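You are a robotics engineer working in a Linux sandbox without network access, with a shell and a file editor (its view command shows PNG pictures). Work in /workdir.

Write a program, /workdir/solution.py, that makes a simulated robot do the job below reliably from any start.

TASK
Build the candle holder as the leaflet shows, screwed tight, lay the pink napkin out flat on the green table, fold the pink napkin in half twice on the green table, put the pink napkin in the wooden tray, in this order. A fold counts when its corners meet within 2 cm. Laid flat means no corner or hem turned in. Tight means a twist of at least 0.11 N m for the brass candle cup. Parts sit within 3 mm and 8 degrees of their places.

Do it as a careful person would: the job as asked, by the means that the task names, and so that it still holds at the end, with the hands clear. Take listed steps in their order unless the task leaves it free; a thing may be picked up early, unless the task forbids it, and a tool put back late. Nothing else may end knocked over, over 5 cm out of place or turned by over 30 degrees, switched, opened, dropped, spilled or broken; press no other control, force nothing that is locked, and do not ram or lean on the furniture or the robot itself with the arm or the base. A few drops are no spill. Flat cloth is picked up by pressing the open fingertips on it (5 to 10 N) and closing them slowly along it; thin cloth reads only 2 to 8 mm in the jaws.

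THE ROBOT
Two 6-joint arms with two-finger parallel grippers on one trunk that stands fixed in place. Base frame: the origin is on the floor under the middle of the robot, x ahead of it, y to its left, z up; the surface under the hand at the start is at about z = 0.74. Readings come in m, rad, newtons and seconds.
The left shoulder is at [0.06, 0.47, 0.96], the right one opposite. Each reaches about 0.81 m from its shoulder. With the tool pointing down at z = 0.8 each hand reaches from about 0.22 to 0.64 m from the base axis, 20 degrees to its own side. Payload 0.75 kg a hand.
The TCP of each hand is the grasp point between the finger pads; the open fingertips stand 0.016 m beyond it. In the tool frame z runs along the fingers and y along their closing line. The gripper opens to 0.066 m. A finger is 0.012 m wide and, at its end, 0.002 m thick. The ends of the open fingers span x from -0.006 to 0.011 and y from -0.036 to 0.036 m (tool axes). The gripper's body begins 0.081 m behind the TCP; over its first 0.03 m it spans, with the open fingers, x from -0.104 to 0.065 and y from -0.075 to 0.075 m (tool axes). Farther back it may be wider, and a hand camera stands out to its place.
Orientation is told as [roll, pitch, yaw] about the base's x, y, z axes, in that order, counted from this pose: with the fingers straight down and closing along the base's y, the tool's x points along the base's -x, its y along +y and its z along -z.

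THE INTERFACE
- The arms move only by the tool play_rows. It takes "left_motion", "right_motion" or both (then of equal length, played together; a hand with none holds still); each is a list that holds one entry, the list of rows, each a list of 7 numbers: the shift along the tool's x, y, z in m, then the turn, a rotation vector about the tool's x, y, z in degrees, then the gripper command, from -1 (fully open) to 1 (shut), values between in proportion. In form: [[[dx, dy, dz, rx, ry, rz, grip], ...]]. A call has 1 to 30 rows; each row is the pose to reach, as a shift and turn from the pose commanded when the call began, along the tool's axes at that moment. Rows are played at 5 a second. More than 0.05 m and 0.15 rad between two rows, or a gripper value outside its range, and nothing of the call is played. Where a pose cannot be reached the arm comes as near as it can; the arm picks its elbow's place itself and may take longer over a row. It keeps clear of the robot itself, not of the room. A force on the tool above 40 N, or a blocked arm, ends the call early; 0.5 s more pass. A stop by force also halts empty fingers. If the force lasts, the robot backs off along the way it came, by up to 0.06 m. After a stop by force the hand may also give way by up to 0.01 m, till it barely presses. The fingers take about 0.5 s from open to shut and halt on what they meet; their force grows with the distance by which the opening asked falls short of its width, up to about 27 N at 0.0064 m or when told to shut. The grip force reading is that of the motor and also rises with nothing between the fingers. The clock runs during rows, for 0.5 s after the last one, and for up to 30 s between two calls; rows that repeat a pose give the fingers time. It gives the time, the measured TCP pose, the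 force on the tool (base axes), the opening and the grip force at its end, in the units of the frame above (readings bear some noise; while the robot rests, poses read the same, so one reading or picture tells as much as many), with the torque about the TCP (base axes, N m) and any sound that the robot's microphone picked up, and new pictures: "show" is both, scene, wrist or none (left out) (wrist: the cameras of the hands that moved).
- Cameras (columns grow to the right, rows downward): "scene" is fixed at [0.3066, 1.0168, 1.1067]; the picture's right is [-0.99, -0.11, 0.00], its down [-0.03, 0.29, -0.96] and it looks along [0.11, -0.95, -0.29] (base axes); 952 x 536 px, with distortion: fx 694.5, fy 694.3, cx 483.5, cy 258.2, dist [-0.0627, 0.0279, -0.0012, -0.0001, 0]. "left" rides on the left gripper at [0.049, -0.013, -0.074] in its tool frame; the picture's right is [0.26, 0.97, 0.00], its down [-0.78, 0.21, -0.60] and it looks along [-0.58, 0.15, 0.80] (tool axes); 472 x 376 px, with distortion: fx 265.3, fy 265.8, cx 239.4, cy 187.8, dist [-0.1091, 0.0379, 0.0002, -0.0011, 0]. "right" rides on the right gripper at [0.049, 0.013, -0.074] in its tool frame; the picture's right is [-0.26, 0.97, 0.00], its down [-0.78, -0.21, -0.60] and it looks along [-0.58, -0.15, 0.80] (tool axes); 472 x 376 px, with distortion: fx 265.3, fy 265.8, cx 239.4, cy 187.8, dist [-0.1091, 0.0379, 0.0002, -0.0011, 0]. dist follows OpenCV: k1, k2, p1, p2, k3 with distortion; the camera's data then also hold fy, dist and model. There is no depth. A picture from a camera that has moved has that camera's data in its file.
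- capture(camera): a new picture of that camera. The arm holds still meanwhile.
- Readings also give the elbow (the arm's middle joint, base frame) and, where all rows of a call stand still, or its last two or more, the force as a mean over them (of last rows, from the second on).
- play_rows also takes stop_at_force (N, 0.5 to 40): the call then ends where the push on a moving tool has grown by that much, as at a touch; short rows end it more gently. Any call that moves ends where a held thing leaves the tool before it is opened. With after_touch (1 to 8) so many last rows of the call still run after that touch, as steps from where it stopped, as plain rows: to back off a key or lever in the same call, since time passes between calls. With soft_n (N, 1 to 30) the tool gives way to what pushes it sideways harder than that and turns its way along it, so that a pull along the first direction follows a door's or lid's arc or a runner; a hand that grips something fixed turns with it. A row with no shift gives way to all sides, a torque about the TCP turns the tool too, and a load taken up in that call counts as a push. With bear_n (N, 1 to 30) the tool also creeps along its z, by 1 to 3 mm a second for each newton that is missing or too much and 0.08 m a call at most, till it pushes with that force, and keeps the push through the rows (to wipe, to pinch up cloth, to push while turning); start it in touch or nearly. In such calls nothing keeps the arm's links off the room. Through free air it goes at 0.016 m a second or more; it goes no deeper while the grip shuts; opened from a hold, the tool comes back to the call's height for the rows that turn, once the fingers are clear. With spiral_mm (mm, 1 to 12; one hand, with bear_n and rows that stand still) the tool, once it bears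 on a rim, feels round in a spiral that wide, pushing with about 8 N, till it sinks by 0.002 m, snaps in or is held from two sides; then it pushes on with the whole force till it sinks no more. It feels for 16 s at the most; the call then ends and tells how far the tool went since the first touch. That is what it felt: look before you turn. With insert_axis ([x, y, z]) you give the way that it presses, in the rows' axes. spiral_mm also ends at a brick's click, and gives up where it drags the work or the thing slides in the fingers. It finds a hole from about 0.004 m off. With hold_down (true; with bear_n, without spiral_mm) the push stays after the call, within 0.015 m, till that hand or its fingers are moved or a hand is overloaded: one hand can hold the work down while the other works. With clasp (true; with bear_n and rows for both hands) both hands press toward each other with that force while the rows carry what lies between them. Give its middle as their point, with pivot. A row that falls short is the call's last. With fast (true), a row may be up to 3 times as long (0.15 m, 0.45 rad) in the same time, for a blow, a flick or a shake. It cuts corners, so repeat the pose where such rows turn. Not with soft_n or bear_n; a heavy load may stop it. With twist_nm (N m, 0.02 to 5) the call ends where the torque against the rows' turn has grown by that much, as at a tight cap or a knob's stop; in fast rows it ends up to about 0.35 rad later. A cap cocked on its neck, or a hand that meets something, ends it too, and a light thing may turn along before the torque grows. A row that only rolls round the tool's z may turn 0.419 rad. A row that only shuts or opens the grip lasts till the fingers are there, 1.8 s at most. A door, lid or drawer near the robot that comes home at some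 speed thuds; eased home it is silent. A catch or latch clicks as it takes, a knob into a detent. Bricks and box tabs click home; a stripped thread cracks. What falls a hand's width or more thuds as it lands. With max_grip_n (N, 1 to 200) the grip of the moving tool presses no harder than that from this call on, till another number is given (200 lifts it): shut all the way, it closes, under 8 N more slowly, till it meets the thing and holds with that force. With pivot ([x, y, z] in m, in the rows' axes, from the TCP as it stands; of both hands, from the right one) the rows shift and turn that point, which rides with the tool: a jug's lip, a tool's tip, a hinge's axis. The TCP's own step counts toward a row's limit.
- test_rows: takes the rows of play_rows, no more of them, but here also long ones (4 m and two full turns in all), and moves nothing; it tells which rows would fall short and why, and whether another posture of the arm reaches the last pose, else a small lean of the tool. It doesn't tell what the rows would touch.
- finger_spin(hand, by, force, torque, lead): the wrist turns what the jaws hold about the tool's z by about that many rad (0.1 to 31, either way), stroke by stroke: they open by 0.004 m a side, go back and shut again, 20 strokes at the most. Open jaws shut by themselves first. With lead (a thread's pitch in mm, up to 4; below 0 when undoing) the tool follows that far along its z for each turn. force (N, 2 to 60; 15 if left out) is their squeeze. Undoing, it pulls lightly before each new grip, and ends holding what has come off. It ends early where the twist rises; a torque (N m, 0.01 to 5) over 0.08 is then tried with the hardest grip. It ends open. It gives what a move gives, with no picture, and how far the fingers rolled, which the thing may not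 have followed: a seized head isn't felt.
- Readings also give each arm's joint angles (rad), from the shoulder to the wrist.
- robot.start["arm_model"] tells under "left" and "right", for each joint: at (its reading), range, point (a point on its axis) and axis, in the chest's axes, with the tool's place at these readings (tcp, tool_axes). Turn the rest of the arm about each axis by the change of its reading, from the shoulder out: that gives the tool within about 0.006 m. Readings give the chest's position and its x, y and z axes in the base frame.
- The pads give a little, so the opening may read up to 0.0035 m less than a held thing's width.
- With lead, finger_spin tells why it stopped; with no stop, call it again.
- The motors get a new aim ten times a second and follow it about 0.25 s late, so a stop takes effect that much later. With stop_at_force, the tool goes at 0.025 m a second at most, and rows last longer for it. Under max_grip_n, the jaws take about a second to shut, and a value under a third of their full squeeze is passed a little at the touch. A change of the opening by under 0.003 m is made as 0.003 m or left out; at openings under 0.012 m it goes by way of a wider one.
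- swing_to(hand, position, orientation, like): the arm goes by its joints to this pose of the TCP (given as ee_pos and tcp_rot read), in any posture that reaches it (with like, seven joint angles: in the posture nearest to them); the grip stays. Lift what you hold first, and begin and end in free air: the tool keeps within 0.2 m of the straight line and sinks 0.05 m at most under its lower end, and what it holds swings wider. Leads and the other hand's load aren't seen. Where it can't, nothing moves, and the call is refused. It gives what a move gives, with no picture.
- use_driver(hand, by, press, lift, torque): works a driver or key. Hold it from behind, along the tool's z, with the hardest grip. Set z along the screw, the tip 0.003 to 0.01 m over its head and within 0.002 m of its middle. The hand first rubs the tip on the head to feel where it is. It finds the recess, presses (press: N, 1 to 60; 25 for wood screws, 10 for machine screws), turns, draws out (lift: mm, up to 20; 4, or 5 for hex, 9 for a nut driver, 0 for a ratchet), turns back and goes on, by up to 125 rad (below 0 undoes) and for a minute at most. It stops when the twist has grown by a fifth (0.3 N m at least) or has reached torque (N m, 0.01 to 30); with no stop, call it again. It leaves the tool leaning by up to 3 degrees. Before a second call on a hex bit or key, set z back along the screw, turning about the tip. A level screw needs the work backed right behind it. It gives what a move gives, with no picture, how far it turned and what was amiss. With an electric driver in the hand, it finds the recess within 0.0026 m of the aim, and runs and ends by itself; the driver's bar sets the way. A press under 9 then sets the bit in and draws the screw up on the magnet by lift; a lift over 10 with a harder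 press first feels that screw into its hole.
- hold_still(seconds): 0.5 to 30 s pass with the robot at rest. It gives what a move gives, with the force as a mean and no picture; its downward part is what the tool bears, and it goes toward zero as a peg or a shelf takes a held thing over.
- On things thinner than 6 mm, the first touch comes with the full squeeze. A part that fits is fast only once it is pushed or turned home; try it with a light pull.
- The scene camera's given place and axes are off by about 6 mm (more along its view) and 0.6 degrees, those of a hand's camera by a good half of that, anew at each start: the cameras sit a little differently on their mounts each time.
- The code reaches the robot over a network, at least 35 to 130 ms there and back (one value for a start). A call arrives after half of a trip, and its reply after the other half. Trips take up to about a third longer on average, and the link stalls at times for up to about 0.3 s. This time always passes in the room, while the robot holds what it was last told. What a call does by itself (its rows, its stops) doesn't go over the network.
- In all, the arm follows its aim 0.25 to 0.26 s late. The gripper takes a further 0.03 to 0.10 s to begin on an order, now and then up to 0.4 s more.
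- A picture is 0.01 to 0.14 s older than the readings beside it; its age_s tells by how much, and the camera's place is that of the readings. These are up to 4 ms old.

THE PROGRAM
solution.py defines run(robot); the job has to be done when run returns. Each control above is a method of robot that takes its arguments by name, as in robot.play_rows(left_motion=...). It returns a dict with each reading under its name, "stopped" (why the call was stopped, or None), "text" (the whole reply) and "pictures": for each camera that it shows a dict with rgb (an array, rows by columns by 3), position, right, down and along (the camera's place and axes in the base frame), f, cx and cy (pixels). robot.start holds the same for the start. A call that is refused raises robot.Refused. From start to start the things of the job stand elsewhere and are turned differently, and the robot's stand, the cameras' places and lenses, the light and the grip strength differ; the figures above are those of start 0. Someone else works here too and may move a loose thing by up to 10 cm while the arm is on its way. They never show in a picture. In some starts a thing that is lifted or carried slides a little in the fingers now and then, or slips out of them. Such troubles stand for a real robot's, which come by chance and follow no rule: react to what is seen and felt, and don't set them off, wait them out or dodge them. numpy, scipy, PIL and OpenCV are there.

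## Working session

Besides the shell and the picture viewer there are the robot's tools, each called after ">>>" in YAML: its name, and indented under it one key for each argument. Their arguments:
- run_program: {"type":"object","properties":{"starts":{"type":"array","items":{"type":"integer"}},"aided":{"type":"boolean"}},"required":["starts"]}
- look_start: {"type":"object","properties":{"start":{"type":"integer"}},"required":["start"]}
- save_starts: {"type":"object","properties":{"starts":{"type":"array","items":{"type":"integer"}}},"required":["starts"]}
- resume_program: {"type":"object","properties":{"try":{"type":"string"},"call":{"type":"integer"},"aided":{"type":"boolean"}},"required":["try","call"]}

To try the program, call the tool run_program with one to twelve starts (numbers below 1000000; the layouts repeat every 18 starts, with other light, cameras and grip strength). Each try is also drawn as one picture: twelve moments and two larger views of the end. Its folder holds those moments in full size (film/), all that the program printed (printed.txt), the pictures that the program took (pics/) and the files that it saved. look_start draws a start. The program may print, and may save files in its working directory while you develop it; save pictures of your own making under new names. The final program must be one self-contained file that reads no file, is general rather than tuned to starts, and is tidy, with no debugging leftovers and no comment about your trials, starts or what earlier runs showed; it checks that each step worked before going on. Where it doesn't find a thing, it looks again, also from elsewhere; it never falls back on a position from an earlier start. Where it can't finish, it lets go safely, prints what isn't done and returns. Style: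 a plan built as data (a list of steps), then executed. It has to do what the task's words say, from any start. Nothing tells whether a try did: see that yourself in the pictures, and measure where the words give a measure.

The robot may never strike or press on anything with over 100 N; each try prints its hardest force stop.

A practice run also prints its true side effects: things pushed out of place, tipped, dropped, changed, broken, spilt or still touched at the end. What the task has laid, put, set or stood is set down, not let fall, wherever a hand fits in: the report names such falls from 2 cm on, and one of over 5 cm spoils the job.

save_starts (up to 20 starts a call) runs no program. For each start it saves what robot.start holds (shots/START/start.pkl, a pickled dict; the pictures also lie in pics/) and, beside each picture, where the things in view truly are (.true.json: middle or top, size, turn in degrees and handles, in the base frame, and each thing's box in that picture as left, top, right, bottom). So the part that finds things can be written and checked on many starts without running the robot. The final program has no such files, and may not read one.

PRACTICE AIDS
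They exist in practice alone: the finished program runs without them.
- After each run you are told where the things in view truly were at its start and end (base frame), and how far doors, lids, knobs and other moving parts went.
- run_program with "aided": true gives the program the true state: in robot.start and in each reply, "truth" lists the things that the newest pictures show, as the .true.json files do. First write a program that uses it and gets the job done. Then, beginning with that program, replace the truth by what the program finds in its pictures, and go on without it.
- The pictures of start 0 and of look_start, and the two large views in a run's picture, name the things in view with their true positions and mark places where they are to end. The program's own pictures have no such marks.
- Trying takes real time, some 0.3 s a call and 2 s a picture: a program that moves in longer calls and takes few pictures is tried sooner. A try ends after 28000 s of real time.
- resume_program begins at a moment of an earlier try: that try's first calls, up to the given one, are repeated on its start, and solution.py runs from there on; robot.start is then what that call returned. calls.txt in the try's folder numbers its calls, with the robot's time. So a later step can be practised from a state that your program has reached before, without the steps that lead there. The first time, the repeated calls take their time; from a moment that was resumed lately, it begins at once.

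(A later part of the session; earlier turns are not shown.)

```bash
cd /workdir; cat src/10_geometry.py src/25_planning.py src/60_napkin_seeing.py
```

```text
import dataclasses
import functools
import itertools
import math

import cv2
import numpy as np

TABLE_Z = 0.74          # height of the table top
TIP = 0.016             # the fingertips stand this far beyond the TCP
OPENING = 0.066         # widest gap of the fingers
DOWN = np.diag([-1.0, 1.0, -1.0])
UP = np.array([0.0, 0.0, 1.0])


class Failed(Exception):
    """A step could not be done."""


class Again(Failed):
    """A step went wrong in a way that another try may mend."""


class Undone(Again):
    """What an earlier step did no longer holds."""


# --------------------------------------------------------------------------------------------
# Geometry
# --------------------------------------------------------------------------------------------

def norm(v):
    return float(np.linalg.norm(v))


def unit(v):
    return np.asarray(v, float) / np.maximum(np.linalg.norm(v, axis=-1, keepdims=True), 1e-12)


def dot(a, b):
    return (a * b).sum(-1)


def turn(vector):
    """Rotation matrix of a rotation vector."""
    return cv2.Rodrigues(np.array(vector, float))[0]


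def turn_of(matrix):
    """Rotation vector of a rotation matrix."""
    skew = np.array([matrix[2, 1] - matrix[1, 2], matrix[0, 2] - matrix[2, 0], matrix[1, 0] - matrix[0, 1]]) / 2
    cosine = (np.trace(matrix) - 1) / 2
    if cosine < -0.99:
        return cv2.Rodrigues(np.array(matrix))[0].ravel()
    return unit(skew) * math.atan2(norm(skew), cosine)


def wrap(angle):
    return (angle + math.pi) % (2 * math.pi) - math.pi


def heading(v):
    return math.atan2(v[1], v[0])


def toward(angle):
    return np.array([math.cos(angle), math.sin(angle)])


def across(v):
    """The plane vector turned a quarter turn to the left."""
    return np.array([-v[1], v[0]])


def at(xy, height=0.0):
    """The point at this height over the table."""
    return np.array([xy[0], xy[1], TABLE_Z + height])


def attitude(yaw, lean=0.0):
    """Tool orientation: fingers down, closing across the heading yaw, their tips leaning out along it."""
    return turn(UP * yaw) @ turn([0, -lean, 0]) @ DOWN


def yaw_of(rot):
    return heading(rot[:2, 1]) - math.pi / 2


def between(a, b, share):
    """The pose a share of the way from pose a to pose b."""
    return a[0] + share * (b[0] - a[0]), turn(share * turn_of(b[1] @ a[1].T)) @ a[1]


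def fit_rectangle(points):
    """The smallest rectangle round plane points: its centre, the heading nearest to x of a side, and its sizes."""
    centre, sizes, degrees = cv2.minAreaRect((1000 * points).astype(np.float32))
    quarters = round(degrees / 90)
    return np.array(centre) / 1000, math.radians(degrees - 90 * quarters), np.roll(sizes, quarters) / 1000


class Box:
    """A box, or an array of like boxes: the middle, the axes as columns, and the half sizes along them."""

    def __init__(self, middle, axes, half):
        self.middle, self.axes, self.half = np.array(middle, float), np.array(axes, float), np.array(half, float)

    def gap(self, other):
        """The widest slab that fits between the two boxes; below zero where they overlap."""
        own, others = np.broadcast_arrays(self.axes, other.axes)
        a, b = np.swapaxes(own, -1, -2), np.swapaxes(others, -1, -2)
        mixed = np.cross(a[..., None, :], b[..., None, :, :]).reshape(*a.shape[:-2], 9, 3)
        normals = np.concatenate([a, b, mixed], -2)
        lengths = np.linalg.norm(normals, axis=-1)
        gaps = (np.abs(normals @ (other.middle - self.middle)[..., None])[..., 0]
                - np.abs(normals @ own) @ self.half - np.abs(normals @ others) @ other.half)
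        return np.where(lengths > 1e-3, gaps / np.maximum(lengths, 1e-3), -1).max(-1)


def slab(centre, angle, half, height):
    """A box that stands on the table, with these half sizes along and across a heading."""
    return Box(at(centre, height / 2), turn(UP * angle), (*half, height / 2))


def hand_box(pose):
    """The gripper's body and wrist, with the TCP at this pose or these poses."""
    return Box(pose[0] + pose[1] @ [-0.0195, 0, -0.135], pose[1], [0.0845, 0.075, 0.06])


STAND = Box((-0.1, 0, 0.81), np.eye(3), (0.28, 0.7, 0.03))     # the slab that carries the arms
TABLE = Box((0.6, 0, TABLE_Z - 0.1), np.eye(3), (1.0, 1.0, 0.1))


def raised(pose, height):
    return pose[0] + UP * height, pose[1]


def tipped(tip, rot):
    """The pose that has the fingertips over tip, with their lower edge at its height."""
    return tip - rot @ [0.003, 0, TIP] + 0.005 * np.abs(rot[..., 2, :1]) * UP, rot


def cheapest(cost, pos, rot, complaint):
    """The pose of least cost."""
    best = np.argmin(cost)
    if not np.isfinite(cost[best]):
        raise Failed(complaint)
    return pos[best], rot[best]


# --------------------------------------------------------------------------------------------
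# Planning how the hands hold cloth
# --------------------------------------------------------------------------------------------

LEANS = np.arange(-1.2, 1.21, 0.1)
LEANED = np.array([attitude(0, lean) for lean in LEANS])


class Station:
    """A place for the fingertips, with their closing line level along a heading or tilted toward it.

    The hand is free to lean about that line, and to tilt by up to slack more or less.
    """

    def __init__(self, tip, closing, tilt=0.0, slack=0.0):
        self.tip, self.closing, self.tilt, self.slack = np.array(tip, float), closing, tilt, slack

    def choices(self, arm, flip, obstacles):
        """For each lean, the cost, position and orientation of an arm's best pose, with its hand this way round."""
        tilts = np.arange(-self.slack, self.slack + 0.01, 0.15)
        tilts -= tilts[np.abs(tilts).argmin()]
        hinge = np.r_[-across(toward(self.closing)), 0]
        leaned = turn(UP * (self.closing + flip * math.pi / 2)) @ LEANED
        rot = np.array([turn(hinge * (self.tilt + tilt)) for tilt in tilts])[:, None] @ leaned
        pos = tipped(self.tip, rot)[0]
        good = arm.reaches(pos, rot)
        for box in obstacles:
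            good[good] = hand_box((pos[good], rot[good])).gap(box) > 0.005
        cost = np.where(good, np.add.outer(1.5 * tilts ** 2, LEANS ** 2) + 0.03 * arm.wrist(pos, rot)[..., 5] ** 2, np.inf)
        best = cost.argmin(0), np.arange(len(LEANS))
        return cost[best], pos[best], rot[best]


def joint_cost(choices):
    """The cost of the arms' choices taken together, by their leans; infinite where the hands would meet."""
    cost = functools.reduce(np.add.outer, [own[0] for own in choices]).copy()
    if len(choices) == 2:
        picks = np.nonzero(np.isfinite(cost))
        first, second = (hand_box((pos[pick], rot[pick])) for (_, pos, rot), pick in zip(choices, picks))
        cost[picks] += np.where(first.gap(second) > 0.02, 0, np.inf)
    return cost


def plan_hands(stations, obstacles, stiffness):
    """Poses for a list of {arm: Station}: their cost and a list of {arm: pose}, or infinity and None.

    The stiffness weighs how a hand's lean changes from one station to the next.
    """
    arms, best = list(stations[0]), (math.inf, None)
    choices = functools.cache(lambda k, arm, flip: stations[k][arm].choices(arm, flip, obstacles))
    change = stiffness * np.subtract.outer(LEANS, LEANS) ** 2
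    for flips in itertools.product((1, -1), repeat=len(arms)):
        totals, reached = [], 0.0
        while len(totals) < len(stations) and np.isfinite(reached).any():
            reached = reached + joint_cost([choices(len(totals), *key) for key in zip(arms, flips)])
            totals.append(reached)
            for _ in arms:
                reached = (reached[..., None] + change).min(-2).T
        if not totals[-1].min() / len(stations) < best[0]:
            continue
        poses, ahead = [], 0.0
        for k in reversed(range(len(stations))):
            picks = np.unravel_index((totals[k] + ahead).argmin(), totals[k].shape)
            ahead = functools.reduce(np.add.outer, [change[pick] for pick in picks])
            poses.insert(0, {arm: tuple(own[pick] for own in choices(k, arm, flip)[1:]) for arm, flip, pick in zip(arms, flips, picks)})
        if np.abs(np.diff([[arm.wrist(*own[arm])[5] for arm in arms] for own in poses], axis=0)).max(initial=0) < 2:
            best = totals[-1].min() / len(stations), poses
    return best


def in_line(arms, middle, line, span, height, closing, tilt=0.0, slack=0.0):
    """Stations for both hands, a span apart on a line that runs from the right hand to the left."""
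    return {arm: Station(at(middle + line * arm.side * span / 2, height), closing, tilt, slack) for arm in arms}


def legs(poses):
    """A list of {arm: pose} as {arm: list of poses}."""
    return {arm: [own[arm] for own in poses] for arm in poses[0]}


# --------------------------------------------------------------------------------------------
# Seeing the napkin
# --------------------------------------------------------------------------------------------

SIDE = 0.32             # of the napkin
CHECK = 0.04            # the spacing of its white lines


def line_offset(view, xy, way):
    """How far in this direction from a place the nearest white line across it runs, or 0 if none shows."""
    offsets, along = np.arange(-0.017, 0.0171, 0.0005), np.arange(-0.03, 0.03, 0.001)
    places = xy + offsets[:, None, None] * way + along[:, None] * across(way)
    points = np.dstack([places, np.full(places.shape[:2], TABLE_Z + 0.003)])
    tint = view.sample(view.tint, points)
    good = (view.sample(view.free.astype(np.float32), points) > 0.99) & is_cloth(tint)
    good = good.mean(0) > 0.95
    if good.sum() < 8:
        return 0.0
    red = np.convolve(np.median(tint[:, good, 0], 1), np.ones(9) / 9, "valid")
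    return offsets[4 + red.argmin()] if np.median(red) - red.min() > 0.05 else 0.0


class Corner:
    """A corner of the napkin's outline, with the directions of its two sides: the second lies left of the first."""

    def __init__(self, xy, first, second, index):
        self.xy, self.first, self.second, self.index = xy, first, second, index
        self.score = 0.0


class Napkin:
    """The napkin as it lies, from views of the hands' cameras."""

    def __init__(self, views, centre, half=0.3):
        self.map = top = Map(views, centre, half)
        pink = grown(grown(top.anywhere(is_pink), -2), 9)
        mask = grown(grown(pink & is_cloth(top.tint), 3), -3)
        mask = grown(grown(mask, -2), 2)
        if mask.sum() < 3000:
            raise Again("the napkin is not in view")
        self.rim = top.outline(mask)
        self.mask = np.zeros(mask.shape, np.uint8)
        cv2.fillPoly(self.mask, [np.round((self.rim - top.origin)[:, ::-1] / top.step).astype(np.int32)], 1)
        self.area = self.mask.sum() * top.step ** 2
        self.centre = top.xy[self.mask > 0].mean(0)
        self.whole = top.read(grown(top.known, -3), self.rim).mean() > 0.99
        self.corners = self.find_corners()
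        self.quad = self.find_quad()
        self.middle, self.angle, self.sizes = fit_rectangle(self.rim)

    def bend(self, steps):
        """How far the rim turns to the left at each of its places, over this many steps to either side."""
        ahead, behind = np.roll(self.rim, -steps, 0) - self.rim, self.rim - np.roll(self.rim, steps, 0)
        return wrap(np.arctan2(ahead[:, 1], ahead[:, 0]) - np.arctan2(behind[:, 1], behind[:, 0]))

    def find_quad(self):
        """The four places on the rim that span most: near left, near right, far right and far left."""
        quad = self.rim[(self.rim @ [[-1, -1, 1, 1], [1, -1, -1, 1]]).argmax(0)]
        for k in list(range(4)) * 3:
            quad[k] = self.rim[(self.rim @ across(quad[k - 1] - quad[k - 3])).argmax()]
        return np.roll(quad, -int((quad @ [-1, 1]).argmax()), 0)

    def hems(self, way):
        """The likeliest ends of a hem that faces this way, or of a sound one beside it: a score and two steps along the rim."""
        count = len(self.rim)
        worth, sound = 0.5 * np.clip(self.bend(28), 0, 1.5), np.zeros(count, bool)
        for corner in self.corners:
            worth[corner.index] += 0.1 + corner.score
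            sound[corner.index] = corner.score > 0.45
        ends = np.union1d(np.arange(0, count, 14), [corner.index for corner in self.corners]).astype(int)
        first, last = (grid.ravel() for grid in np.meshgrid(ends, ends))
        steps = (last - first) % count
        length, facing = steps * self.map.step, unit(self.rim[last] - self.rim[first]) @ across(way)
        sound = sound[first] & sound[last] & (np.abs(length - SIDE + 0.005) < 0.025) & (facing > -0.25)
        score = worth[first] + worth[last] + 2 * facing - 0.5 * ((length - 0.3) / 0.07) ** 2 + 1.8 * sound
        order = np.argsort(-score)
        order = order[(sound | ((length > 0.18) & (length < 0.42) & (facing > 0.3)))[order]][:60]
        return list(zip(score[order], first[order], first[order] + steps[order]))

    def spot(self, step):
        """A place just inside the rim at this step along it, and the rim's direction there."""
        before, here, after = self.rim[(step + np.array([-18, 0, 18])) % len(self.rim)]
        return here + 0.01 * across(unit(after - before)), unit(after - before)

    @property
    def sides(self):
        return np.linalg.norm(self.quad - np.roll(self.quad, 1, 0), axis=1)

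    @property
    def diagonals(self):
        return np.linalg.norm(self.quad[:2] - self.quad[2:], axis=1)

    @property
    def missing(self):
        """How far short the outline stays of each place where two of its sides would meet."""
        ends = [int(np.linalg.norm(self.rim - corner, axis=1).argmin()) for corner in self.quad]
        gaps = []
        for end in ends:
            lines = []
            for way in (1, -1):
                points = self.rim[(end + way * np.arange(45, 130)) % len(self.rim)]
                lines.append((points.mean(0), np.linalg.svd(points - points.mean(0), full_matrices=False)[2][0]))
            (a, first), (b, second) = lines
            meeting = a + first * np.linalg.lstsq(np.c_[first, -second], b - a, rcond=None)[0][0]
            gaps.append(np.linalg.norm(self.rim - meeting, axis=1).min())
        return np.array(gaps)

    def chord(self, xy, way):
        """The ends of the straight cut through the napkin that passes this place in this direction."""
        steps = np.arange(-0.25, 0.25, 0.001)
        places = xy + steps[:, None, None] * way + np.linspace(-0.02, 0.02, 9)[:, None] * across(way)
        inside = steps[self.map.read(self.mask, places).mean(1) > 0.5]
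        return xy + inside[0] * way, xy + inside[-1] * way

    def is_open(self):
        """Whether it is spread so far that all four corners show."""
        return self.area > 0.88 * SIDE ** 2 and sum(corner.score > 0.12 for corner in self.corners) >= 4

    def is_flat(self):
        """A corner or hem that is turned in would blunt the outline, or shorten a side or a diagonal."""
        return (self.is_open() and self.area > 0.95 * SIDE ** 2 and self.missing.max() < 0.0145
                and self.sides.min() > SIDE - 0.024 and self.diagonals.min() > 1.414 * SIDE - 0.02)

    def is_folded(self, *sizes):
        """Whether it fills a rectangle of about these sizes. Layers that do not meet would cover more."""
        spare = np.sort(self.sizes) - sorted(sizes)
        return -0.015 < spare.min() and spare.max() < 0.028 and abs(self.area - math.prod(sizes)) < 0.0026

    def find_corners(self):
        """The sharp turns of the outline, scored by how much they look like a true corner lying flat."""
        rim, bend, corners = self.rim, self.bend(18), []
        peak = bend >= np.max([np.roll(bend, k) for k in range(-12, 13)], 0)
        for index in np.flatnonzero(peak & (bend > 0.7)):
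            lines = []
            for way in (1, -1):
                points = rim[(index + way * np.arange(5, 34)) % len(rim)]
                direction = np.linalg.svd(points - points.mean(0), full_matrices=False)[2][0]
                lines.append((points.mean(0), direction * np.sign(direction @ (points[-1] - points[0]))))
            (a, first), (b, second) = lines
            xy = rim[index]
            if across(first) @ second > 0.6:
                xy = a + first * np.linalg.solve(np.c_[first, -second], b - a)[0]
            corner = Corner(xy if norm(xy - rim[index]) < 0.01 else rim[index], first, second, index)
            corner.score = self.likeness(corner) * math.exp(-(first @ second / 0.4) ** 2)
            corners.append(corner)
        return sorted(corners, key=lambda corner: -corner.score)

    def likeness(self, corner):
        """How well the white lines near a corner run along both of its sides, as they do at a hem."""
        steps = np.arange(0.002, 0.056, 0.002)
        u, v = np.meshgrid(steps, steps, indexing="ij")
        places = corner.xy + u[..., None] * corner.first + v[..., None] * corner.second
        best = 0.0
        for tint, seen in zip(self.map.tints, self.map.seen):
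            white = -np.clip(self.map.read(tint[..., 0], places), 0.15, 0.55)
            if self.map.read(seen, places).mean() < 0.97 or white.std() < 1e-4:
                continue
            lines = [np.exp(-(((steps - shift + CHECK / 2) % CHECK - CHECK / 2) / 0.0035) ** 2)
                     for shift in np.arange(-0.002, 0.008, 0.002)]
            for a in lines:
                for b in lines:
                    best = max(best, np.corrcoef(np.maximum.outer(a, b).ravel(), white.ravel())[0, 1])
        return best
```

```bash
cd /workdir; cat src/55_holder.py
```

```text
# --------------------------------------------------------------------------------------------
# Building the candle holder
# --------------------------------------------------------------------------------------------

class Builder:
    """The left hand's work on the candle holder."""

    def __init__(self, body, room):
        self.body, self.room, self.arm = body, room, body.left
        self.held = None        # the part in the fingers
        self.middle = None      # the middle of its underside, in tool axes
        self.axis = None        # and its axis
        self.level = 0.0        # how much higher than it is the holder's place feels to the hand

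    def go(self, *path, **options):
        return self.body.go(self.arm, *path, **options)

    def over(self, xy, height, rot):
        """The pose near this orientation that has the fingertips at this height over a place."""
        return self.arm.reaching(at(xy, height), rot) or (at(xy, height) - TIP * rot[:, 2], rot)

    def fly(self, pose, **options):
        """Take the empty hand over everything on the table to a pose."""
        height = max(height for _, _, height in self.room.things()) + 0.035
        here = self.arm.pose
        if norm(pose[0][:2] - here[0][:2]) > 0.02 or norm(turn_of(pose[1] @ here[1].T)) > 0.3:
            if self.arm.tip[2] < TABLE_Z + height - 0.01:
                self.go(self.over(self.arm.tip, height, here[1]))
            self.body.travel({self.arm: raised(pose, max(0, TABLE_Z + height + TIP - pose[0][2]))}, **options)
        self.go(pose, **options)

    def crowding(self, part, pos, rot):
        """For poses with the fingers round a part: how hemmed in the hand is; infinite where it cannot go."""
        arm = self.arm
        outward = 0.015 * unit((pos - arm.shoulder) * [1, 1, 0])
        hand = [hand_box((pos, rot)), Box(pos + rot @ [0.003, 0, 0], rot, (0.012, part.gap / 2 + 0.008, TIP)),
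                Box(pos + rot @ [0, 0, -0.05], rot, (0.03, part.gap / 2 + 0.022, 0.034))]
        open_to_it = arm.reaches(pos, rot) & arm.reaches(pos + outward + 0.04 * UP, rot) & (hand[0].gap(TABLE) > 0)
        cost = np.where(open_to_it, 0.1 * arm.wrist(pos, rot)[:, 5] ** 2, np.inf)
        for box in self.room.boxes(part):
            cost += 400 * np.maximum(0.012 - np.min([own.gap(box) for own in hand], 0), 0)
        return cost

    def grasp_pose(self, part, xy, view=None):
        """The most upright pose that has the fingertips down round a standing part, clear of its neighbours."""
        yaws, leans = np.meshgrid(np.radians(np.arange(-90, 91, 10)), np.arange(-10, 17) * 0.05)
        rot = np.array([attitude(self.arm.bearing(xy) + yaw, lean) for yaw, lean in zip(yaws.flat, leans.flat)])
        pos = at(xy, part.ledge + 0.005) - rot @ [0.001, 0, TIP - 0.005]
        cost = self.crowding(part, pos, rot) + 6 * np.abs(leans).ravel()
        if view and part.ledge == 0:
            tips = [at(xy) + rot @ [x, y * part.gap / 2, 0] for x in (-0.008, 0, 0.012) for y in (-1.1, -0.9, 0.9, 1.1)]
            cost += 3 * view.sample(is_cloth(view.tint).astype(np.float32), np.array(tips)).mean(0)
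        return cheapest(cost, pos, rot, "the " + part.name + " is out of reach")

    def search(self, part):
        """Look for a part over the whole left half of the table."""
        views = []
        for x, y, yaw in ((0.28, 0.40, -0.3), (0.42, 0.42, -1.0), (0.42, 0.25, -0.2), (0.30, 0.18, -0.6), (0.36, 0.05, 0.2)):
            self.fly(self.over((x, y), 0.22, attitude(yaw)), grip=-1)
            views.append(self.body.view(self.arm))
        xy, fit = find_part(views, part.patch, (0.48, 0.22), 0.38, 0.003, others=self.room.others(part))
        say("W search", part.name, xy, fit)
        if fit < 0.3:
            raise Again("the " + part.name + " is not to be seen")
        self.room.places[part] = xy

    def sight(self, part):
        """Hover over a part until it is seen standing right under the hand. Returns the pose to take it in."""
        view, others = None, self.room.others(part)
        for _ in range(8):
            xy = self.room.places[part]
            rot = self.grasp_pose(part, xy, view)[1]
            self.fly(self.over(xy, 0.11, rot), grip=-1)
            view = self.body.view(self.arm)
            found, fit = find_part([view], part.patch, xy, 0.015, others=others)
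            if fit < 0.5:
                found, fit = find_part([view], part.patch, xy, 0.12, 0.002, others=others)
            axis = UP
            if fit > 0.35 and part.profile:
                found, axis, fit = find_stance(view, part, found, others)
            say("W sight", part.name, found, axis[2], round(fit, 2), true_of(self.body, part) - np.r_[found, 0])
            if fit < 0.35:
                self.search(part)
                continue
            self.room.places[part] = found
            pose = self.grasp_pose(part, found, view)
            if norm(found - xy) < 0.012 and axis[2] == 0:
                self.stand_up(part, found, axis)
            elif norm(found - xy) < 0.012 and norm(turn_of(pose[1] @ rot.T)) < 0.4:
                return pose
        raise Again("the " + part.name + " is not where it was seen")

    def sink(self, pose, heights):
        """Come down to a pose by these heights over it, mending the hand's drift at each."""
        for height in heights:
            self.body.follow({self.arm: [between(self.arm.pose, raised(pose, height), 0.6), raised(pose, height)]})
        for _ in range(3):
            if norm((pose[0] - self.arm.pos)[:2]) > 0.0009:
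                self.body.follow({self.arm: [raised(pose, heights[-1])]})

    def shut(self, part):
        """Shut the fingers on a part. Tells whether it is in them; if not, they open again."""
        arm = self.arm
        self.body.still([arm], [grip_for(width) for width in np.linspace(arm.width, part.width - 0.003, 4)[1:]] + [1])
        say("W grip", part.name, arm.width, arm.force)
        if not -0.005 < arm.width - part.width < 0.003:
            self.body.still([arm], [grip_for(part.gap)])
            return False
        self.held = part
        return True

    def close_on(self, part, pose, above, hold, foot, axis):
        """From above a pose, feel for its ledge with the fingertips, rise by hold and grip the part."""
        arm, body = self.arm, self.body
        body.still([arm], [grip_for(part.gap)])
        self.sink(pose, [above - 0.005])
        self.go(raised(pose, 0.003), speed=0.05)
        body.follow({arm: [raised(pose, -0.001)] * 2}, press=2.0)
        level = arm.pos[2] - pose[0][2]
        say("W touch", part.name, arm.pos - pose[0], arm.force)
        if level > 0.007:
            self.go(raised(pose, above))
            raise Again("a finger came down on something beside the " + part.name)
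        body.follow({arm: [raised(pose, level + hold * share) for share in (0, 0.4, 0.8, 1, 1, 1)]})
        if hold > 0.005:
            body.settle({arm: raised(pose, level + hold)}, within=0.0015, tries=2)
        self.note_hold(foot + level * UP, axis)
        if not self.shut(part):
            raise Again("the " + part.name + " is not in the fingers")

    def note_hold(self, foot, axis):
        """Note how a part with this underside and axis sits between the fingers."""
        self.axis = unit(self.arm.rot.T @ axis * [1, 0, 1])
        self.middle = self.arm.rot.T @ (foot - self.arm.pos) * [1, 0, 1]

    def take(self, part):
        """Find a part and grip it where it stands."""
        pose, seen = self.sight(part), self.room.places[part]
        above = part.height - part.ledge + 0.012
        self.go(raised(pose, above), grip=-1)
        view = self.body.view(self.arm)
        xy, fit = find_stance(view, part, seen, self.room.others(part))[::2] if part.profile else find_part([view], part, seen, 0.012)
        say("W near", part.name, xy, round(fit, 2), xy - seen, true_of(self.body, part) - np.r_[xy, 0])
        if fit < 0.3 or norm(xy - seen) > 0.008:
            raise Again("the " + part.name + " has moved")
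        self.close_on(part, (pose[0] + np.r_[xy - seen, 0], pose[1]), above, part.hold - part.ledge, at(xy), UP)
        if part is CUP:
            self.centre_grip()

    def centre_grip(self):
        """Grip the part anew where it stands, if it sits so near an edge of the pads that it could spring out."""
        arm, part, seen = self.arm, self.held, self.see_held()
        off, foot = (seen - self.middle)[0], arm.pos + arm.rot @ seen
        if abs(off) > 0.003:
            self.held = None
            self.body.still([arm], [grip_for(part.gap)])
            self.body.settle({arm: (arm.pos + off * arm.rot[:, 0] * [1, 1, 0], arm.rot)}, tries=2)
            self.note_hold(foot, UP)
            if not self.shut(part):
                raise Again("the " + part.name + " is not in the fingers")

    def stand_up(self, part, xy, axis):
        """Grip a part that has fallen over aslant from its top end, and set it down upright.

        Where the wrist cannot lean that way, grip it from above and only lay it crosswise to the arm.
        """
        arm = self.arm
        ways = [(way, lean) for way in (1, -1) for lean in (0, 0.65, 0.7, 0.75, 0.8, 0.85, 0.9, 0.95)]
        rot = np.array([attitude(heading(-way * axis), way * lean) for way, lean in ways])
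        grasp = at(xy, part.radius) + axis * (part.hold + 0.005 - part.height / 2)
        lowest = np.minimum(0.008 * rot[:, 2, :1], -0.002 * rot[:, 2, :1])
        pos = grasp - rot[:, :, 2] * (TIP + (part.radius + lowest) / rot[:, 2, 2:])
        cost = self.crowding(part, pos, rot) + [4 * abs(lean - 0.8 - 0.1 * way) for way, lean in ways]
        pose = cheapest(cost, pos, rot, "the " + part.name + " lies out of reach")
        self.fly(raised(pose, 0.045), grip=-1)
        seen, pointing, fit = find_stance(self.body.view(arm), part, xy, self.room.others(part))
        say("W lying", part.name, seen, pointing, fit, seen - xy, pose[1][:, 2])
        if norm(seen - xy) > 0.01 or pointing @ axis < 0.9:
            raise Again("the " + part.name + " does not lie as it seemed to")
        self.close_on(part, (pose[0] + np.r_[seen - xy, 0], pose[1]), 0.045, 0.0005, at(seen, part.radius) - axis * part.height / 2, axis)
        if pose[1][2, 2] < -0.99:
            spot = self.spots_near(part)[0]
            crosswise = arm.pos[2] * UP + np.r_[spot, 0], attitude(arm.bearing(spot) + math.copysign(math.pi / 2, arm.q[5]))
            height = max(height for _, _, height in self.room.things(part)) + 0.015
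            self.carry(raised(arm.pose, height), raised(crosswise, height), crosswise, speed=0.1)
            self.room.places[part] = spot
            self.let_go()
        else:
            self.put_aside()

    def held_at(self):
        return self.arm.pos + self.arm.rot @ self.middle

    def see_held(self):
        """Where the held part seems to sit in the fingers, in tool axes."""
        thought = self.held_at()
        xy, fit = find_part([self.body.view(self.arm)], self.held, thought, 0.012, 0.0004, thought[2] - TABLE_Z)
        say("W hand", self.held.name, self.arm.rot.T @ np.r_[xy - thought[:2], 0], round(fit, 2))
        if fit < 0.3:
            raise Again("the " + self.held.name + " sits askew in the fingers")
        return self.middle + self.arm.rot.T @ np.r_[xy - thought[:2], 0] * [1, 0, 1]

    def holding(self, xy, base, yaw):
        """The pose that has the held part upright, with its underside at this height over a place."""
        rot = attitude(yaw)
        swing = np.cross(rot @ self.axis, UP)
        rot = turn(unit(swing) * math.asin(norm(swing))) @ rot
        return at(xy, base) - rot @ self.middle, rot

    def check_held(self):
        if self.arm.width < self.held.width - 0.005:
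            part, self.held = self.held, None
            self.room.places[FOOT if part in self.room.built else part] = self.held_at()[:2]
            raise Again("the " + part.name + " has slipped out")

    def carry(self, *path, **options):
        """Move with the held part, and make sure that it is still there."""
        for _ in range(3):
            stopped = self.go(*path, **options)
            self.check_held()
            if not stopped:
                return
            path = path[-1:]
        raise Again("the arm is held up")

    def bring(self, xy, base, yaw):
        """Carry the held part over whatever is in the way, to a height over a place."""
        arm, part, start = self.arm, self.held, self.held_at()
        radius = COLLAR.radius if part in self.room.built else max(part.radius, 0.045)
        line = np.linspace(start[:2], xy, 30)
        height = max([0.012] + [height + 0.012 for place, own, height in self.room.things(part)
                                if np.linalg.norm(line - place, axis=1).min() < own + radius])
        path = [self.holding(start, height, yaw_of(arm.rot)), self.holding(xy, height, yaw)]
        if (arm.rot @ self.axis)[2] > 0.9 and arm.follows(*path):
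            self.carry(path[0], speed=0.08)
            self.carry(path[1], self.holding(xy, base, yaw), speed=0.15)
            return
        height = max(height for _, _, height in self.room.things()) + 0.04
        self.carry(raised(arm.pose, height), speed=0.1)
        self.body.travel({arm: self.holding(xy, height, yaw)}, speed=0.15)
        self.check_held()
        self.carry(self.holding(xy, height, yaw), self.holding(xy, base, yaw), speed=0.1)

    def let_go(self):
        """Open the fingers a little and lift them off the part."""
        arm, part = self.arm, self.held
        self.body.follow({arm: [arm.pose] * 2})
        self.body.still([arm], [grip_for(width) for width in np.linspace(part.width, part.gap, 3)])
        self.held = None
        self.go(raised(arm.pose, part.height - part.hold + 0.015), speed=0.08)

    def put(self, spots):
        """Set the held part down at one of these spots, the earlier the better. Returns the table's felt height."""
        arm, part = self.arm, self.held
        yaws = np.radians(np.arange(-180, 180, 20))
        poses = [self.holding(xy, 0, arm.bearing(xy) + yaw) for xy in spots for yaw in yaws]
        pos, rot = map(np.array, zip(*poses))
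        cost = self.crowding(part, pos, rot) + 0.03 * np.repeat(np.arange(len(spots)), len(yaws))
        pos, rot = cheapest(cost + 0.1 * np.abs(arm.wrist(pos, rot)[:, 5] - arm.q[5]), pos, rot, "no free spot is in reach")
        xy, yaw = (pos + rot @ self.middle)[:2], yaw_of(rot)
        self.bring(xy, 0.012, yaw)
        self.carry(self.holding(xy, 0.002, yaw), speed=0.03)
        self.body.follow({arm: [self.holding(xy, -0.002, yaw)] * 2}, press=2.0)
        place = self.held_at()
        say("W put", part.name, place, arm.force, rot[:, 2])
        self.room.places[FOOT if part in self.room.built else part] = place[:2]
        self.let_go()
        return place[2] - TABLE_Z

    def spots_near(self, part):
        here, radius = self.held_at()[:2], COLLAR.radius if part in self.room.built else max(part.radius, 0.045)
        return self.room.free_spots(self.arm, part, radius, lambda xy: -np.linalg.norm(xy - here, axis=1))

    def put_aside(self):
        self.put(self.spots_near(self.held))

    def sites(self, part):
        """Spots for the holder: as far from the napkin's side of the table as there is room."""
        here = self.room.places[FOOT]
        return self.room.free_spots(self.arm, part, COLLAR.radius, lambda xy: xy[:, 1] - 0.25 * np.linalg.norm(xy - here, axis=1))

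    def set_foot(self):
        self.take(FOOT)
        self.level = self.put(self.sites(FOOT))
        self.room.built.append(FOOT)

    def find_stud(self, part):
        """Find the stud by a part on it, from opposite sides so that the errors of the views cancel."""
        arm, base = self.arm, part.seat + self.level
        for _ in range(3):
            xy, views = self.room.places[FOOT], []
            self.fly(self.over(xy, max(0.105, base + part.height + 0.02), attitude(arm.bearing(xy) + math.pi / 2)), grip=-1)
            for swing in (0, math.pi):
                if swing:
                    self.body.roll(arm, swing)
                views.append(self.body.view(arm))
            (a, fit_a), (b, fit_b) = (find_part([view], part, xy, 0.02, 0.0005, base) for view in views)
            say("W stack", part.name, (a + b) / 2, a - b, round(min(fit_a, fit_b), 2), true_of(self.body, part) - np.r_[(a + b) / 2, 0])
            if min(fit_a, fit_b) > 0.5 and norm(a - b) < 0.008 and norm(a + b - 2 * xy) < 0.025:
                self.room.places[FOOT] = (a + b) / 2
                return True
            xy, fit = find_part(views, part, xy, 0.13, 0.002, base)
            if fit < 0.4 or part not in self.room.built:
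                return False
            self.room.places[FOOT] = xy
        return False

    def look_at_holder(self):
        """Find the holder anew, by the uppermost of its broad parts."""
        if not self.find_stud([part for part in self.room.built if not part.profile][-1]):
            raise Again("the holder is not to be seen")

    def holder_is_below(self):
        """Whether the holder shows past the held part."""
        part, covers = (COLLAR, (is_red, is_brass)) if COLLAR in self.room.built else (FOOT, (is_teal,))
        xy, fit = find_part([self.body.view(self.arm)], part, self.room.places[FOOT], 0.01, 0.002, part.seat + self.level, covers)
        say("W check", xy - self.room.places[FOOT], round(fit, 2))
        return fit > 0.25

    def over_stud(self, part):
        return norm(self.room.places[part] - self.room.places[FOOT]) < 0.01

    def enter(self, part, rim):
        """Take a part to the holder and start it over the stud's top or into the cup's mouth, at the height rim."""
        arm, body = self.arm, self.body
        self.take(part)
        if self.axis[2] > -0.999:
            self.put_aside()
            self.take(part)
        seen = self.see_held()
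        if part is not CANDLE:      # too little of it shows between the fingers
            self.middle = seen
        xy, start, rim = self.room.places[FOOT], self.held_at()[:2], rim + self.level
        yaw = arm.bearing(xy)
        self.bring(xy + min(0.11, norm(start - xy)) * unit(start - xy), rim + 0.02, yaw)
        if norm(self.see_held() - seen) > (0.009 if part is CANDLE else 0.003):
            raise Again("the " + part.name + " has shifted in the fingers")
        self.carry(self.holding(xy, rim + 0.02, yaw), speed=0.12)
        if not self.holder_is_below():
            raise Again("the holder has moved")
        pose = self.holding(xy, rim, yaw)
        self.sink(pose, [0.012, 0.007, 0.004])
        self.check_held()
        body.view(arm)
        say("W above", "true off", true_of(body, part) - true_of(body, FOOT) - np.r_[self.held_at()[:2] - xy, self.held_at()[2] - TABLE_Z - self.level], "believed", self.held_at() - at(xy, rim))
        self.carry(raised(pose, -0.006), speed=0.02, rest=1)
        say("W tried", self.held_at() - at(xy, rim), arm.force)
        if self.held_at()[2] > TABLE_Z + rim - 0.003:
            body.still([arm], [1] * 5, bear_n=5, spiral_mm=4)
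            say("W spiral", self.held_at() - at(xy, rim), arm.force)
        off = self.held_at() - at(xy, rim)
        if off[2] > -0.003 or norm(off[:2]) > 0.009 or (part is CUP and off[2] < -0.011):
            self.carry(raised(pose, 0.025), speed=0.05)
            raise Again("the " + part.name + " does not go on")

    def seat(self, part, rim):
        """Put a part on the holder, lower it until it rests, and see that it sits there."""
        if not self.over_stud(part):
            self.enter(part, rim)
            xy, yaw = self.held_at()[:2], yaw_of(self.arm.rot)
            self.carry(self.holding(xy, part.seat + self.level + 0.002, yaw), speed=0.04)
            self.body.follow({self.arm: [self.holding(xy, part.seat + self.level - 0.001, yaw)] * 2}, press=2.0)
            level = self.held_at()[2] - TABLE_Z - part.seat
            say("W seat", part.name, round(level - self.level, 4), round(level, 4), self.arm.force)
            if level - self.level > 0.006:
                self.carry(self.holding(xy, rim + self.level + 0.025, yaw), speed=0.04)
                raise Again("the " + part.name + " does not come to rest in its place")
            self.room.places[FOOT] = self.room.places[part] = self.held_at()[:2]
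            self.level = level
            self.let_go()
        if not self.find_stud(part):
            self.search(part)
            raise Again("the " + part.name + " is not in its place")
        self.room.built.append(part)

    def thread(self, part):
        self.seat(part, FOOT.height)

    def stand_candle(self):
        self.seat(CANDLE, CUP.seat + CUP.height)

    def bear_down(self, force):
        self.body.follow({self.arm: [self.arm.pose] * 2}, press=force)

    def grip_cup(self, xy):
        """With open fingers round the cup on its stud, take hold of it well above the dish."""
        pose = at(xy, self.level + CUP.seat + 0.002 + CUP.hold + TIP), attitude(yaw_of(self.arm.rot))
        self.body.settle({self.arm: pose}, tries=2)
        if self.shut(CUP):
            return
        self.look_at_holder()
        if norm(self.room.places[FOOT] - xy) > 0.008:
            self.room.places[CUP] = self.room.places[FOOT]
            raise Again("the holder has moved")
        self.search(CUP)
        raise Again("the candle cup has left the stud")

    def screw_cup(self):
        """Screw the cup down, bearing on it so that the foot does not turn along, until the twist is high."""
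        arm, body, turned, slipped = self.arm, self.body, 0.0, 0
        if self.over_stud(CUP):
            xy = self.room.places[FOOT]
            self.fly(self.over(xy, 0.105, attitude(arm.bearing(xy))), grip=grip_for(CUP.gap))
            self.grip_cup(xy)
            turned = 8.0
        else:
            self.enter(CUP, FOOT.height)
        for _ in range(18):
            if arm.q[5] < -1.7:
                self.held, xy = None, arm.pos[:2]
                self.room.places[FOOT] = self.room.places[CUP] = xy
                self.bear_down(0)
                body.still([arm], [grip_for(CUP.width + 0.01)] * 2)
                body.roll(arm, arm.q[5] - 2.6)
                self.grip_cup(xy)
            self.bear_down(6 if turned < 17 else 9)
            before = arm.q[5]
            stopped = body.roll(arm, min(2.2, arm.q[5] + 2.1), 0.12, twist_nm=0.08)
            turned += before - arm.q[5]
            body.view(arm)
            say("W turn", round(turned, 2), arm.torque[2], arm.force[2], round(arm.tip[2] - TABLE_Z, 4), true_of(body, CUP), [body.robot.truth[n]["yaw"] for n in ("birch foot", "brass candle cup")])
            if stopped and turned > 8:
                self.bear_down(10)
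                stopped = body.roll(arm, 0.45, 0.03, twist_nm=0.16)
                body.view(arm)
                say("W tight", bool(stopped), arm.torque[2], arm.force[2], [body.robot.truth[n]["yaw"] for n in ("birch foot", "brass candle cup")])
                slipped += turned > 17
                if (stopped or slipped == 3) and abs(arm.width - CUP.width) < 0.005:
                    break
        else:
            self.let_go()
            raise Failed("the candle cup does not get tight")
        self.bear_down(0)
        self.room.places[FOOT] = arm.pos[:2]
        self.room.built.append(CUP)
        self.note_hold(at(arm.pos, self.level), UP)

    def clear_holder(self):
        """Move the holder by its cup if that leaves more room for the napkin, and let go of it."""
        if self.held:
            sites = self.sites(CUP)
            if sites[0][1] > self.room.places[FOOT][1] + 0.03:
                self.level = self.put(sites)
            else:
                self.let_go()
        self.look_at_holder()

    def recover(self):
        """After a mishap, set down what is held and make sure where the holder stands."""
        if self.held:
            self.put_aside()
        if self.room.built and not any(self.over_stud(part) for part in PARTS if part not in self.room.built):
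            self.look_at_holder()
```

```bash
cd /workdir; cat dev/z1.py dev/z2.py dev/z8.py dev/devtools.py dev/mk.sh dev/d1.py
```

```text
VARIANTS={0:0,2:1,3:2,4:3,6:4,8:5,10:0,11:2,12:1,13:4,15:3,17:5}
def run(robot):
    robot=Recorder(robot); body=Body(robot)
    views,spots,share,unsure=calibrate(body)
    if os.path.exists('.link'): pickle.dump([(a.offsets,a.mount,0,a.table) for a in body.arms],open(f'/workdir/dev/cal/{dev_key(robot)}.pkl','wb'))
    room=Room(views,spots); b=Builder(body,room); f=Folder(body,room,views); del views
    plan=make_plan(b,f)
    if dev_key(robot)=='11' or os.environ.get('CLOTH'): plan=plan[:1]+plan[9:]
    dev_execute(robot,room,b,f,plan,4800)
    body.travel({arm: park_pose(arm) for arm in body.arms})
def dev_clear(body,room,b):
    arm=body.left; ty=room.tray[0][1]+0.335 if room.tray else 0
    def true_places():
        body.view()
        for p in PARTS: room.places[p]=true_of(body,p)[:2]
    true_places()
    for _ in range(6):
        near=[p for p in PARTS if room.places[p][1]-p.radius<0.285]
        if not near: break
        p=max(near,key=lambda p:room.places[p][1]); x,y=room.places[p]
        rot=attitude(-math.pi/2); g=grip_for(min(1.3*p.radius,0.06))
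        a=arm.reaching(at((x,y-p.radius-0.02),0.004),rot); z=arm.reaching(at((x,0.30+0.3*p.radius),0.004),rot)
        body.travel({arm:raised(a,0.11)},grip=g); body.go(arm,a); body.go(arm,z,speed=0.1); body.go(arm,raised(z,0.11))
        true_places()
    say('W cleared',{p.name:room.places[p].round(2).tolist() for p in PARTS})
    body.travel({arm:park_pose(arm)})
def dev_setup(robot,clear=True):
    robot=Recorder(robot); body=Body(robot); key=dev_key(robot); f0=f'/workdir/dev/cal/room{key}.pkl'
    if os.path.exists(f0):
        load_cal(body,key); room,b,f=dev_restore(body,f'../dev/cal/room{key}.pkl')
        if robot.start['t']<0.5: body.travel({arm:park_pose(arm) for arm in body.arms})
    else:
        views,spots,share,unsure=calibrate(body)
        pickle.dump([(a.offsets,a.mount,0,a.table) for a in body.arms],open(f'/workdir/dev/cal/{key}.pkl','wb'))
        room=Room(views,spots); b=Builder(body,room); f=Folder(body,room,views); del views
        body.travel({arm:park_pose(arm) for arm in body.arms})
        if not room.tray: f.find_tray()
        dev_save(robot,room,b,f); open(f0,'wb').write(open(f'state{robot.n:03d}.pkl','rb').read())
    if clear and robot.start['t']<0.5: dev_clear(body,room,b)
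    return robot,body,room,b,f
KEYS=[4,22,40,58,0,29,1,10,15,33,51,69]
VARIANTS=dict(zip(KEYS,[0,3,5,6,2,4,0,6,2,4,1,7]))
def run(robot):
    robot,body,room,b,f=dev_setup(robot)
    dev_execute(robot,room,b,f,make_plan(b,f)[9:15],1150)
# ---- development only ----
import pickle, time, os, sys
np.set_printoptions(precision=4, suppress=True, linewidth=170)
_LOG=open('dev.txt','w') if os.path.exists('.link') else sys.stdout
def say(*a):
    print(*a,file=_LOG,flush=True)
class Recorder:
    def __init__(s,robot):
        s._r=robot; s.start=robot.start; s.Refused=robot.Refused; s.n=0; s.truth={}; s._t(robot.start)
        s.f=open('log.pkl','wb'); pickle.dump(('start',{},robot.start),s.f); s.t0=time.time(); s.time=robot.start.get('t',0)
    def _t(s,r):
        for t in r.get('truth') or []:
            if 'centre' in t: s.truth[t['name']]=t
    def __getattr__(s,name):
        def call(**kw):
            r=getattr(s._r,name)(**kw); s.n+=1; s._t(r); s.time=r.get('t',s.time)
            r2=dict(r)
            if r.get('pictures'):
                r2['pictures']={c:{**p,'rgb':cv2.imencode('.png',p['rgb'])[1]} for c,p in r['pictures'].items()}
            pickle.dump((name,kw,r2),s.f); s.f.flush()
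            if name!='capture':
                hs=[h for h in('left','right') if h+'_motion' in kw or kw.get('hand')==h]
                say(f"  [{s.n}] t={s.time:.1f} rt={time.time()-s.t0:.0f} {name}",{k:v for k,v in kw.items() if 'motion' not in k} or '',*[f"{h[0]}:{len(kw.get(h+'_motion',[[]])[0])} {r[h+'_ee_pos']} F{r[h+'_force']} Tz{r[h+'_torque'][2]} w{r[h+'_width']}" for h in hs if h+'_ee_pos' in r],(r.get('stopped') or '')[:150],*[l for l in r['text'].split('\n') if ':' not in l[:32] and not l.startswith(('stopped','left joints','right joints'))],*[l for l in r['text'].split('\n') if l.startswith('sound')])
            else: say(f"  [{s.n}] capture {kw['camera']}")
            return r
        return call
def read_log(path):
    out=[]
    with open(path+'/log.pkl','rb') as f:
        while True:
            try: x=pickle.load(f)
            except Exception: break
            if isinstance(x,list): return x
            for p in (x[2].get('pictures') or {}).values():
                if p['rgb'].ndim<3: p['rgb']=cv2.imdecode(p['rgb'],1)
            out.append(x)
    return out
class Replay:
    def __init__(s,start): s.start=start
def logged_views(path):
    L=read_log(path); body=Body(Replay(L[0][2])); V=[]
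    for n,(name,kw,r) in enumerate(L):
        if 'left_ee_pos' in r: body.take(r)
        for c,p in (r.get('pictures') or {}).items():
            v=View(p,{'left':body.left,'right':body.right}.get(c)); v.n=n; v.cam=c; v.raw=p; v.truth={t['name']:t for t in r.get('truth') or [] if 'centre' in t}; V.append(v)
    return L,body,V
def dev_key(robot):
    return os.path.basename(os.getcwd()).split('_start')[1].split('_')[0]
def dev_cal(robot, body):
    """calibrate, or load the calibration when resumed"""
    f=f'/workdir/dev/cal/{dev_key(robot)}.pkl'
    if robot.start['t']>0.5 or (os.path.exists(f) and globals().get('SKIP_CAL')):
        for a,c in zip(body.arms,pickle.load(open(f,'rb'))): a.offsets,a.mount,_,a.table=c
        return
    views,spots,share,unsure=calibrate(body); say('cal',len(spots),share,np.degrees(unsure))
    for a in body.arms: say(np.degrees(a.offsets),a.mount)
    pickle.dump([(a.offsets,a.mount,0,a.table) for a in body.arms],open(f,'wb'))
def load_cal(body,key,V=()):
    for a,c in zip(body.arms,pickle.load(open(f'/workdir/dev/cal/{key}.pkl','rb'))): a.offsets,a.mount,_,a.table=c
    for v in V: v.place()
def map_image(top):
    t=top.tint; g=t[...,2]-(t[...,0]+t[...,1])/3
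    im=np.clip(np.exp(np.dstack([g+t[...,1]-0.1,g,g+t[...,0]-0.1]))*150,0,255).astype(np.uint8)*top.known[...,None].astype(np.uint8)
    return np.ascontiguousarray(im[::-1,::-1])
def map_px(top,xy):
    p=(np.asarray(xy)[...,:2]-top.origin)/top.step; n=len(top.xy)
    return np.round(np.stack([n-1-p[...,1],n-1-p[...,0]],-1)).astype(np.int32)
def draw_napkin(nap,truth=None,marks=()):
    top=nap.map; im=map_image(top); P=lambda xy:tuple(int(x) for x in map_px(top,xy))
    cv2.polylines(im,[map_px(top,nap.rim)],True,(255,120,0),1)
    for c in nap.corners:
        for d in (c.first,c.second): cv2.line(im,P(c.xy),P(c.xy+0.02*d),(0,0,0),1)
        cv2.putText(im,f'{c.score:.2f}',P(c.xy-0.02*unit(c.first+c.second)+[0,0.012]),0,0.4,(0,0,160),1)
    if truth:
        for k,c in enumerate(truth['own_corners']): cv2.circle(im,P(c),2,(0,255,255),-1); cv2.putText(im,str(k),P(c),0,0.4,(0,255,255),1)
    for m in marks: cv2.circle(im,P(m),3,(0,200,0),-1)
    return im
TRUE_NAMES={'birch foot':'birch foot','leaf collar':'teal leaf collar','berry ring':'red berry ring','drip dish':'brass drip dish','candle cup':'brass candle cup','candle':'short red candle'}
def true_of(body,part):
    t=body.robot.truth.get(TRUE_NAMES[part.name])
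    return np.array(t['centre'])-[0,0,TABLE_Z+part.height/2] if t else np.zeros(3)
def dev_survey(run):
    """views and spots of an earlier try's look round"""
    L,b,V=logged_views('/workdir/runs/'+run); load_cal(b,run.split('start')[1],V)
    vs=[v for v in V if v.arm and 0<v.n<28]
    return vs,adjust(vs,find_tracks(vs),b.arms)[0]
def dev_steps(b,steps):
    try:
        for f in steps:
            for k in range(6):
                try:
                    if k: b.recover()
                    f(); break
                except Again as e: say('W AGAIN',e)
            else: raise Failed('tries')
    except Failed as e: say('W FAILED',e); print('failed',e)
def dev_corners(body):
    if not body.robot.truth: return ''
    body.view(); return [[round(x*1000) for x in (c[0],c[1],c[2]-TABLE_Z)] for c in body.robot.truth['pink napkin']['own_corners']]
def dev_look(f):
    n=f.napkin; r=f.body.robot; t=r.truth.get('pink napkin')
    cv2.imwrite(f'nap{r.n:03d}.png',draw_napkin(n,t,n.quad))
    say('LOOK',r.n,'rt',round(time.time()-r.t0),'area',round(n.area/SIDE**2,3),(n.sides*1000).round(),(n.diagonals*1000).round(),(n.sizes*1000).round(),(n.missing*1000).round(),n.whole,*([t['lies_open'],t['top_z'],[[round(x*1000) for x in (c[0],c[1],c[2]-TABLE_Z)] for c in t['own_corners']]] if t else []))
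    if time.time()-r.t0>r.__dict__.get('limit',1e9): raise Late()
def dev_variant(body): return VARIANTS.get(int(dev_key(body.robot)),0)
VARIANTS={}
def dev_save(robot,room,b,f):
    d=dict(places={p.name:v for p,v in room.places.items()},built=[p.name for p in room.built],leaflet=room.leaflet and (room.leaflet.middle,room.leaflet.axes,room.leaflet.half),tray=room.tray,edge=room.edge,space=room.space,level=b.level,site=f.site,hem=f.swept,centre=f.napkin.centre)
    pickle.dump(d,open(f'state{robot.n:03d}.pkl','wb'))
def dev_restore(body,path):
    d=pickle.load(open('/workdir/runs/'+path,'rb')); P={p.name:p for p in PARTS}
    room=Room.__new__(Room); room.places={P[n]:v for n,v in d['places'].items()}; room.built=[P[n] for n in d['built']]; room.leaflet=d['leaflet'] and Box(*d['leaflet'])
    room.tray,room.edge,room.space=d['tray'],d['edge'],d['space']; room.map=Map.__new__(Map); room.map.step=0.004; room.map.xy=np.array([-0.1,-0.55])+0.004*np.stack(np.mgrid[:300,:300],-1)
    b=Builder(body,room); b.level=d['level']; f=Folder.__new__(Folder); f.body,f.room,f.site,f.swept=body,room,d['site'],d['hem'] if isinstance(d['hem'],list) else [FAR]; f.napkin=Napkin.__new__(Napkin); f.napkin.centre=d['centre']
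    return room,b,f
def dev_execute(robot,room,b,f,plan,limit=1e9):
    def wrap_(step,act=None):
        act=step.action
        def go():
            dev_save(robot,room,b,f); act()
        step.action=go
    for s in plan: wrap_(s)
    robot.limit=limit
    try: left=execute(plan)
    except Late: left=['late']
    say('W LEFT',left); print('left:',left[:1],'rt',round(time.time()-robot.t0))
class Late(Exception): pass
def dev_lays(f,poses,site,least):
    if least<0.002 or not f.body.robot.truth: return
    d=np.r_[toward(site[1]),0]; sh=lambda P,w,h=0:{a:(p[0]+w*d+h*UP,p[1]) for a,p in P.items()}
    say('W B push back'); f.carry([sh(poses[-1],0.015)],0.05)
    say('W C no drag'); f.carry([poses[-2],sh(poses[-4],-0.02)],0.12,rest=3); f.carry([sh(poses[-3],-0.03),sh(poses[-2],-0.003),poses[-1]],0.1)
    say('W D again'); f.carry([poses[-2],poses[-4]],0.12,rest=3); f.carry(poses[-3:],0.1)
#!/bin/bash
cd /workdir; cat src/*.py dev/devtools.py $(for f in "$@"; do echo dev/$f; done) > solution.py; python3 -m py_compile solution.py && date
"""dataset of looks while flattening"""
exec(open('/workdir/dev/lib.py').read())
import re,ast
os.makedirs('v/looks',exist_ok=True)
for d in sorted(sum([glob.glob(f'runs/{b}_start*') for b in sys.argv[1].split(',')],[]))[int(sys.argv[2])::2]:
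    name=d.split('/')[1]
    if os.path.exists(f'v/looks/{name}.pkl') or not os.path.exists(d+'/dev.txt'): continue
    lines=open(d+'/dev.txt').read().split('\n'); step=''; looks=[]; acts=[]
    for l in lines:
        if l.startswith('W STEP'): step=l
        if 'flat' not in step: continue
        if l.startswith(('W sweep','W square','W pinch','W tug')): acts.append(l)
        if l.startswith('LOOK') and '[[' in l: looks.append((int(l.split()[1]),acts,np.array(ast.literal_eval(l[l.index('[['):]))/1000)); acts=[]
    if not looks: continue
    L,b,V=logged_views(d); load_cal(b,name.split('start')[1],V); out=[]
    for n,acts,tc in looks:
        vs=[v for v in V if v.arm and n-1<=v.n<=n]
        try: nap=Napkin(vs,tc[:,:2].mean(0))
        except Again: continue
        out.append(dict(run=name,n=n,acts=acts,true=tc,rim=nap.rim,area=nap.area,centre=nap.centre,quad=nap.quad,corners=[(c.xy,c.first,c.second,c.index,c.score) for c in nap.corners],sizes=nap.sizes,angle=nap.angle,middle=nap.middle,step=nap.map.step))
    pickle.dump(out,open(f'v/looks/{name}.pkl','wb')); del L,V
```

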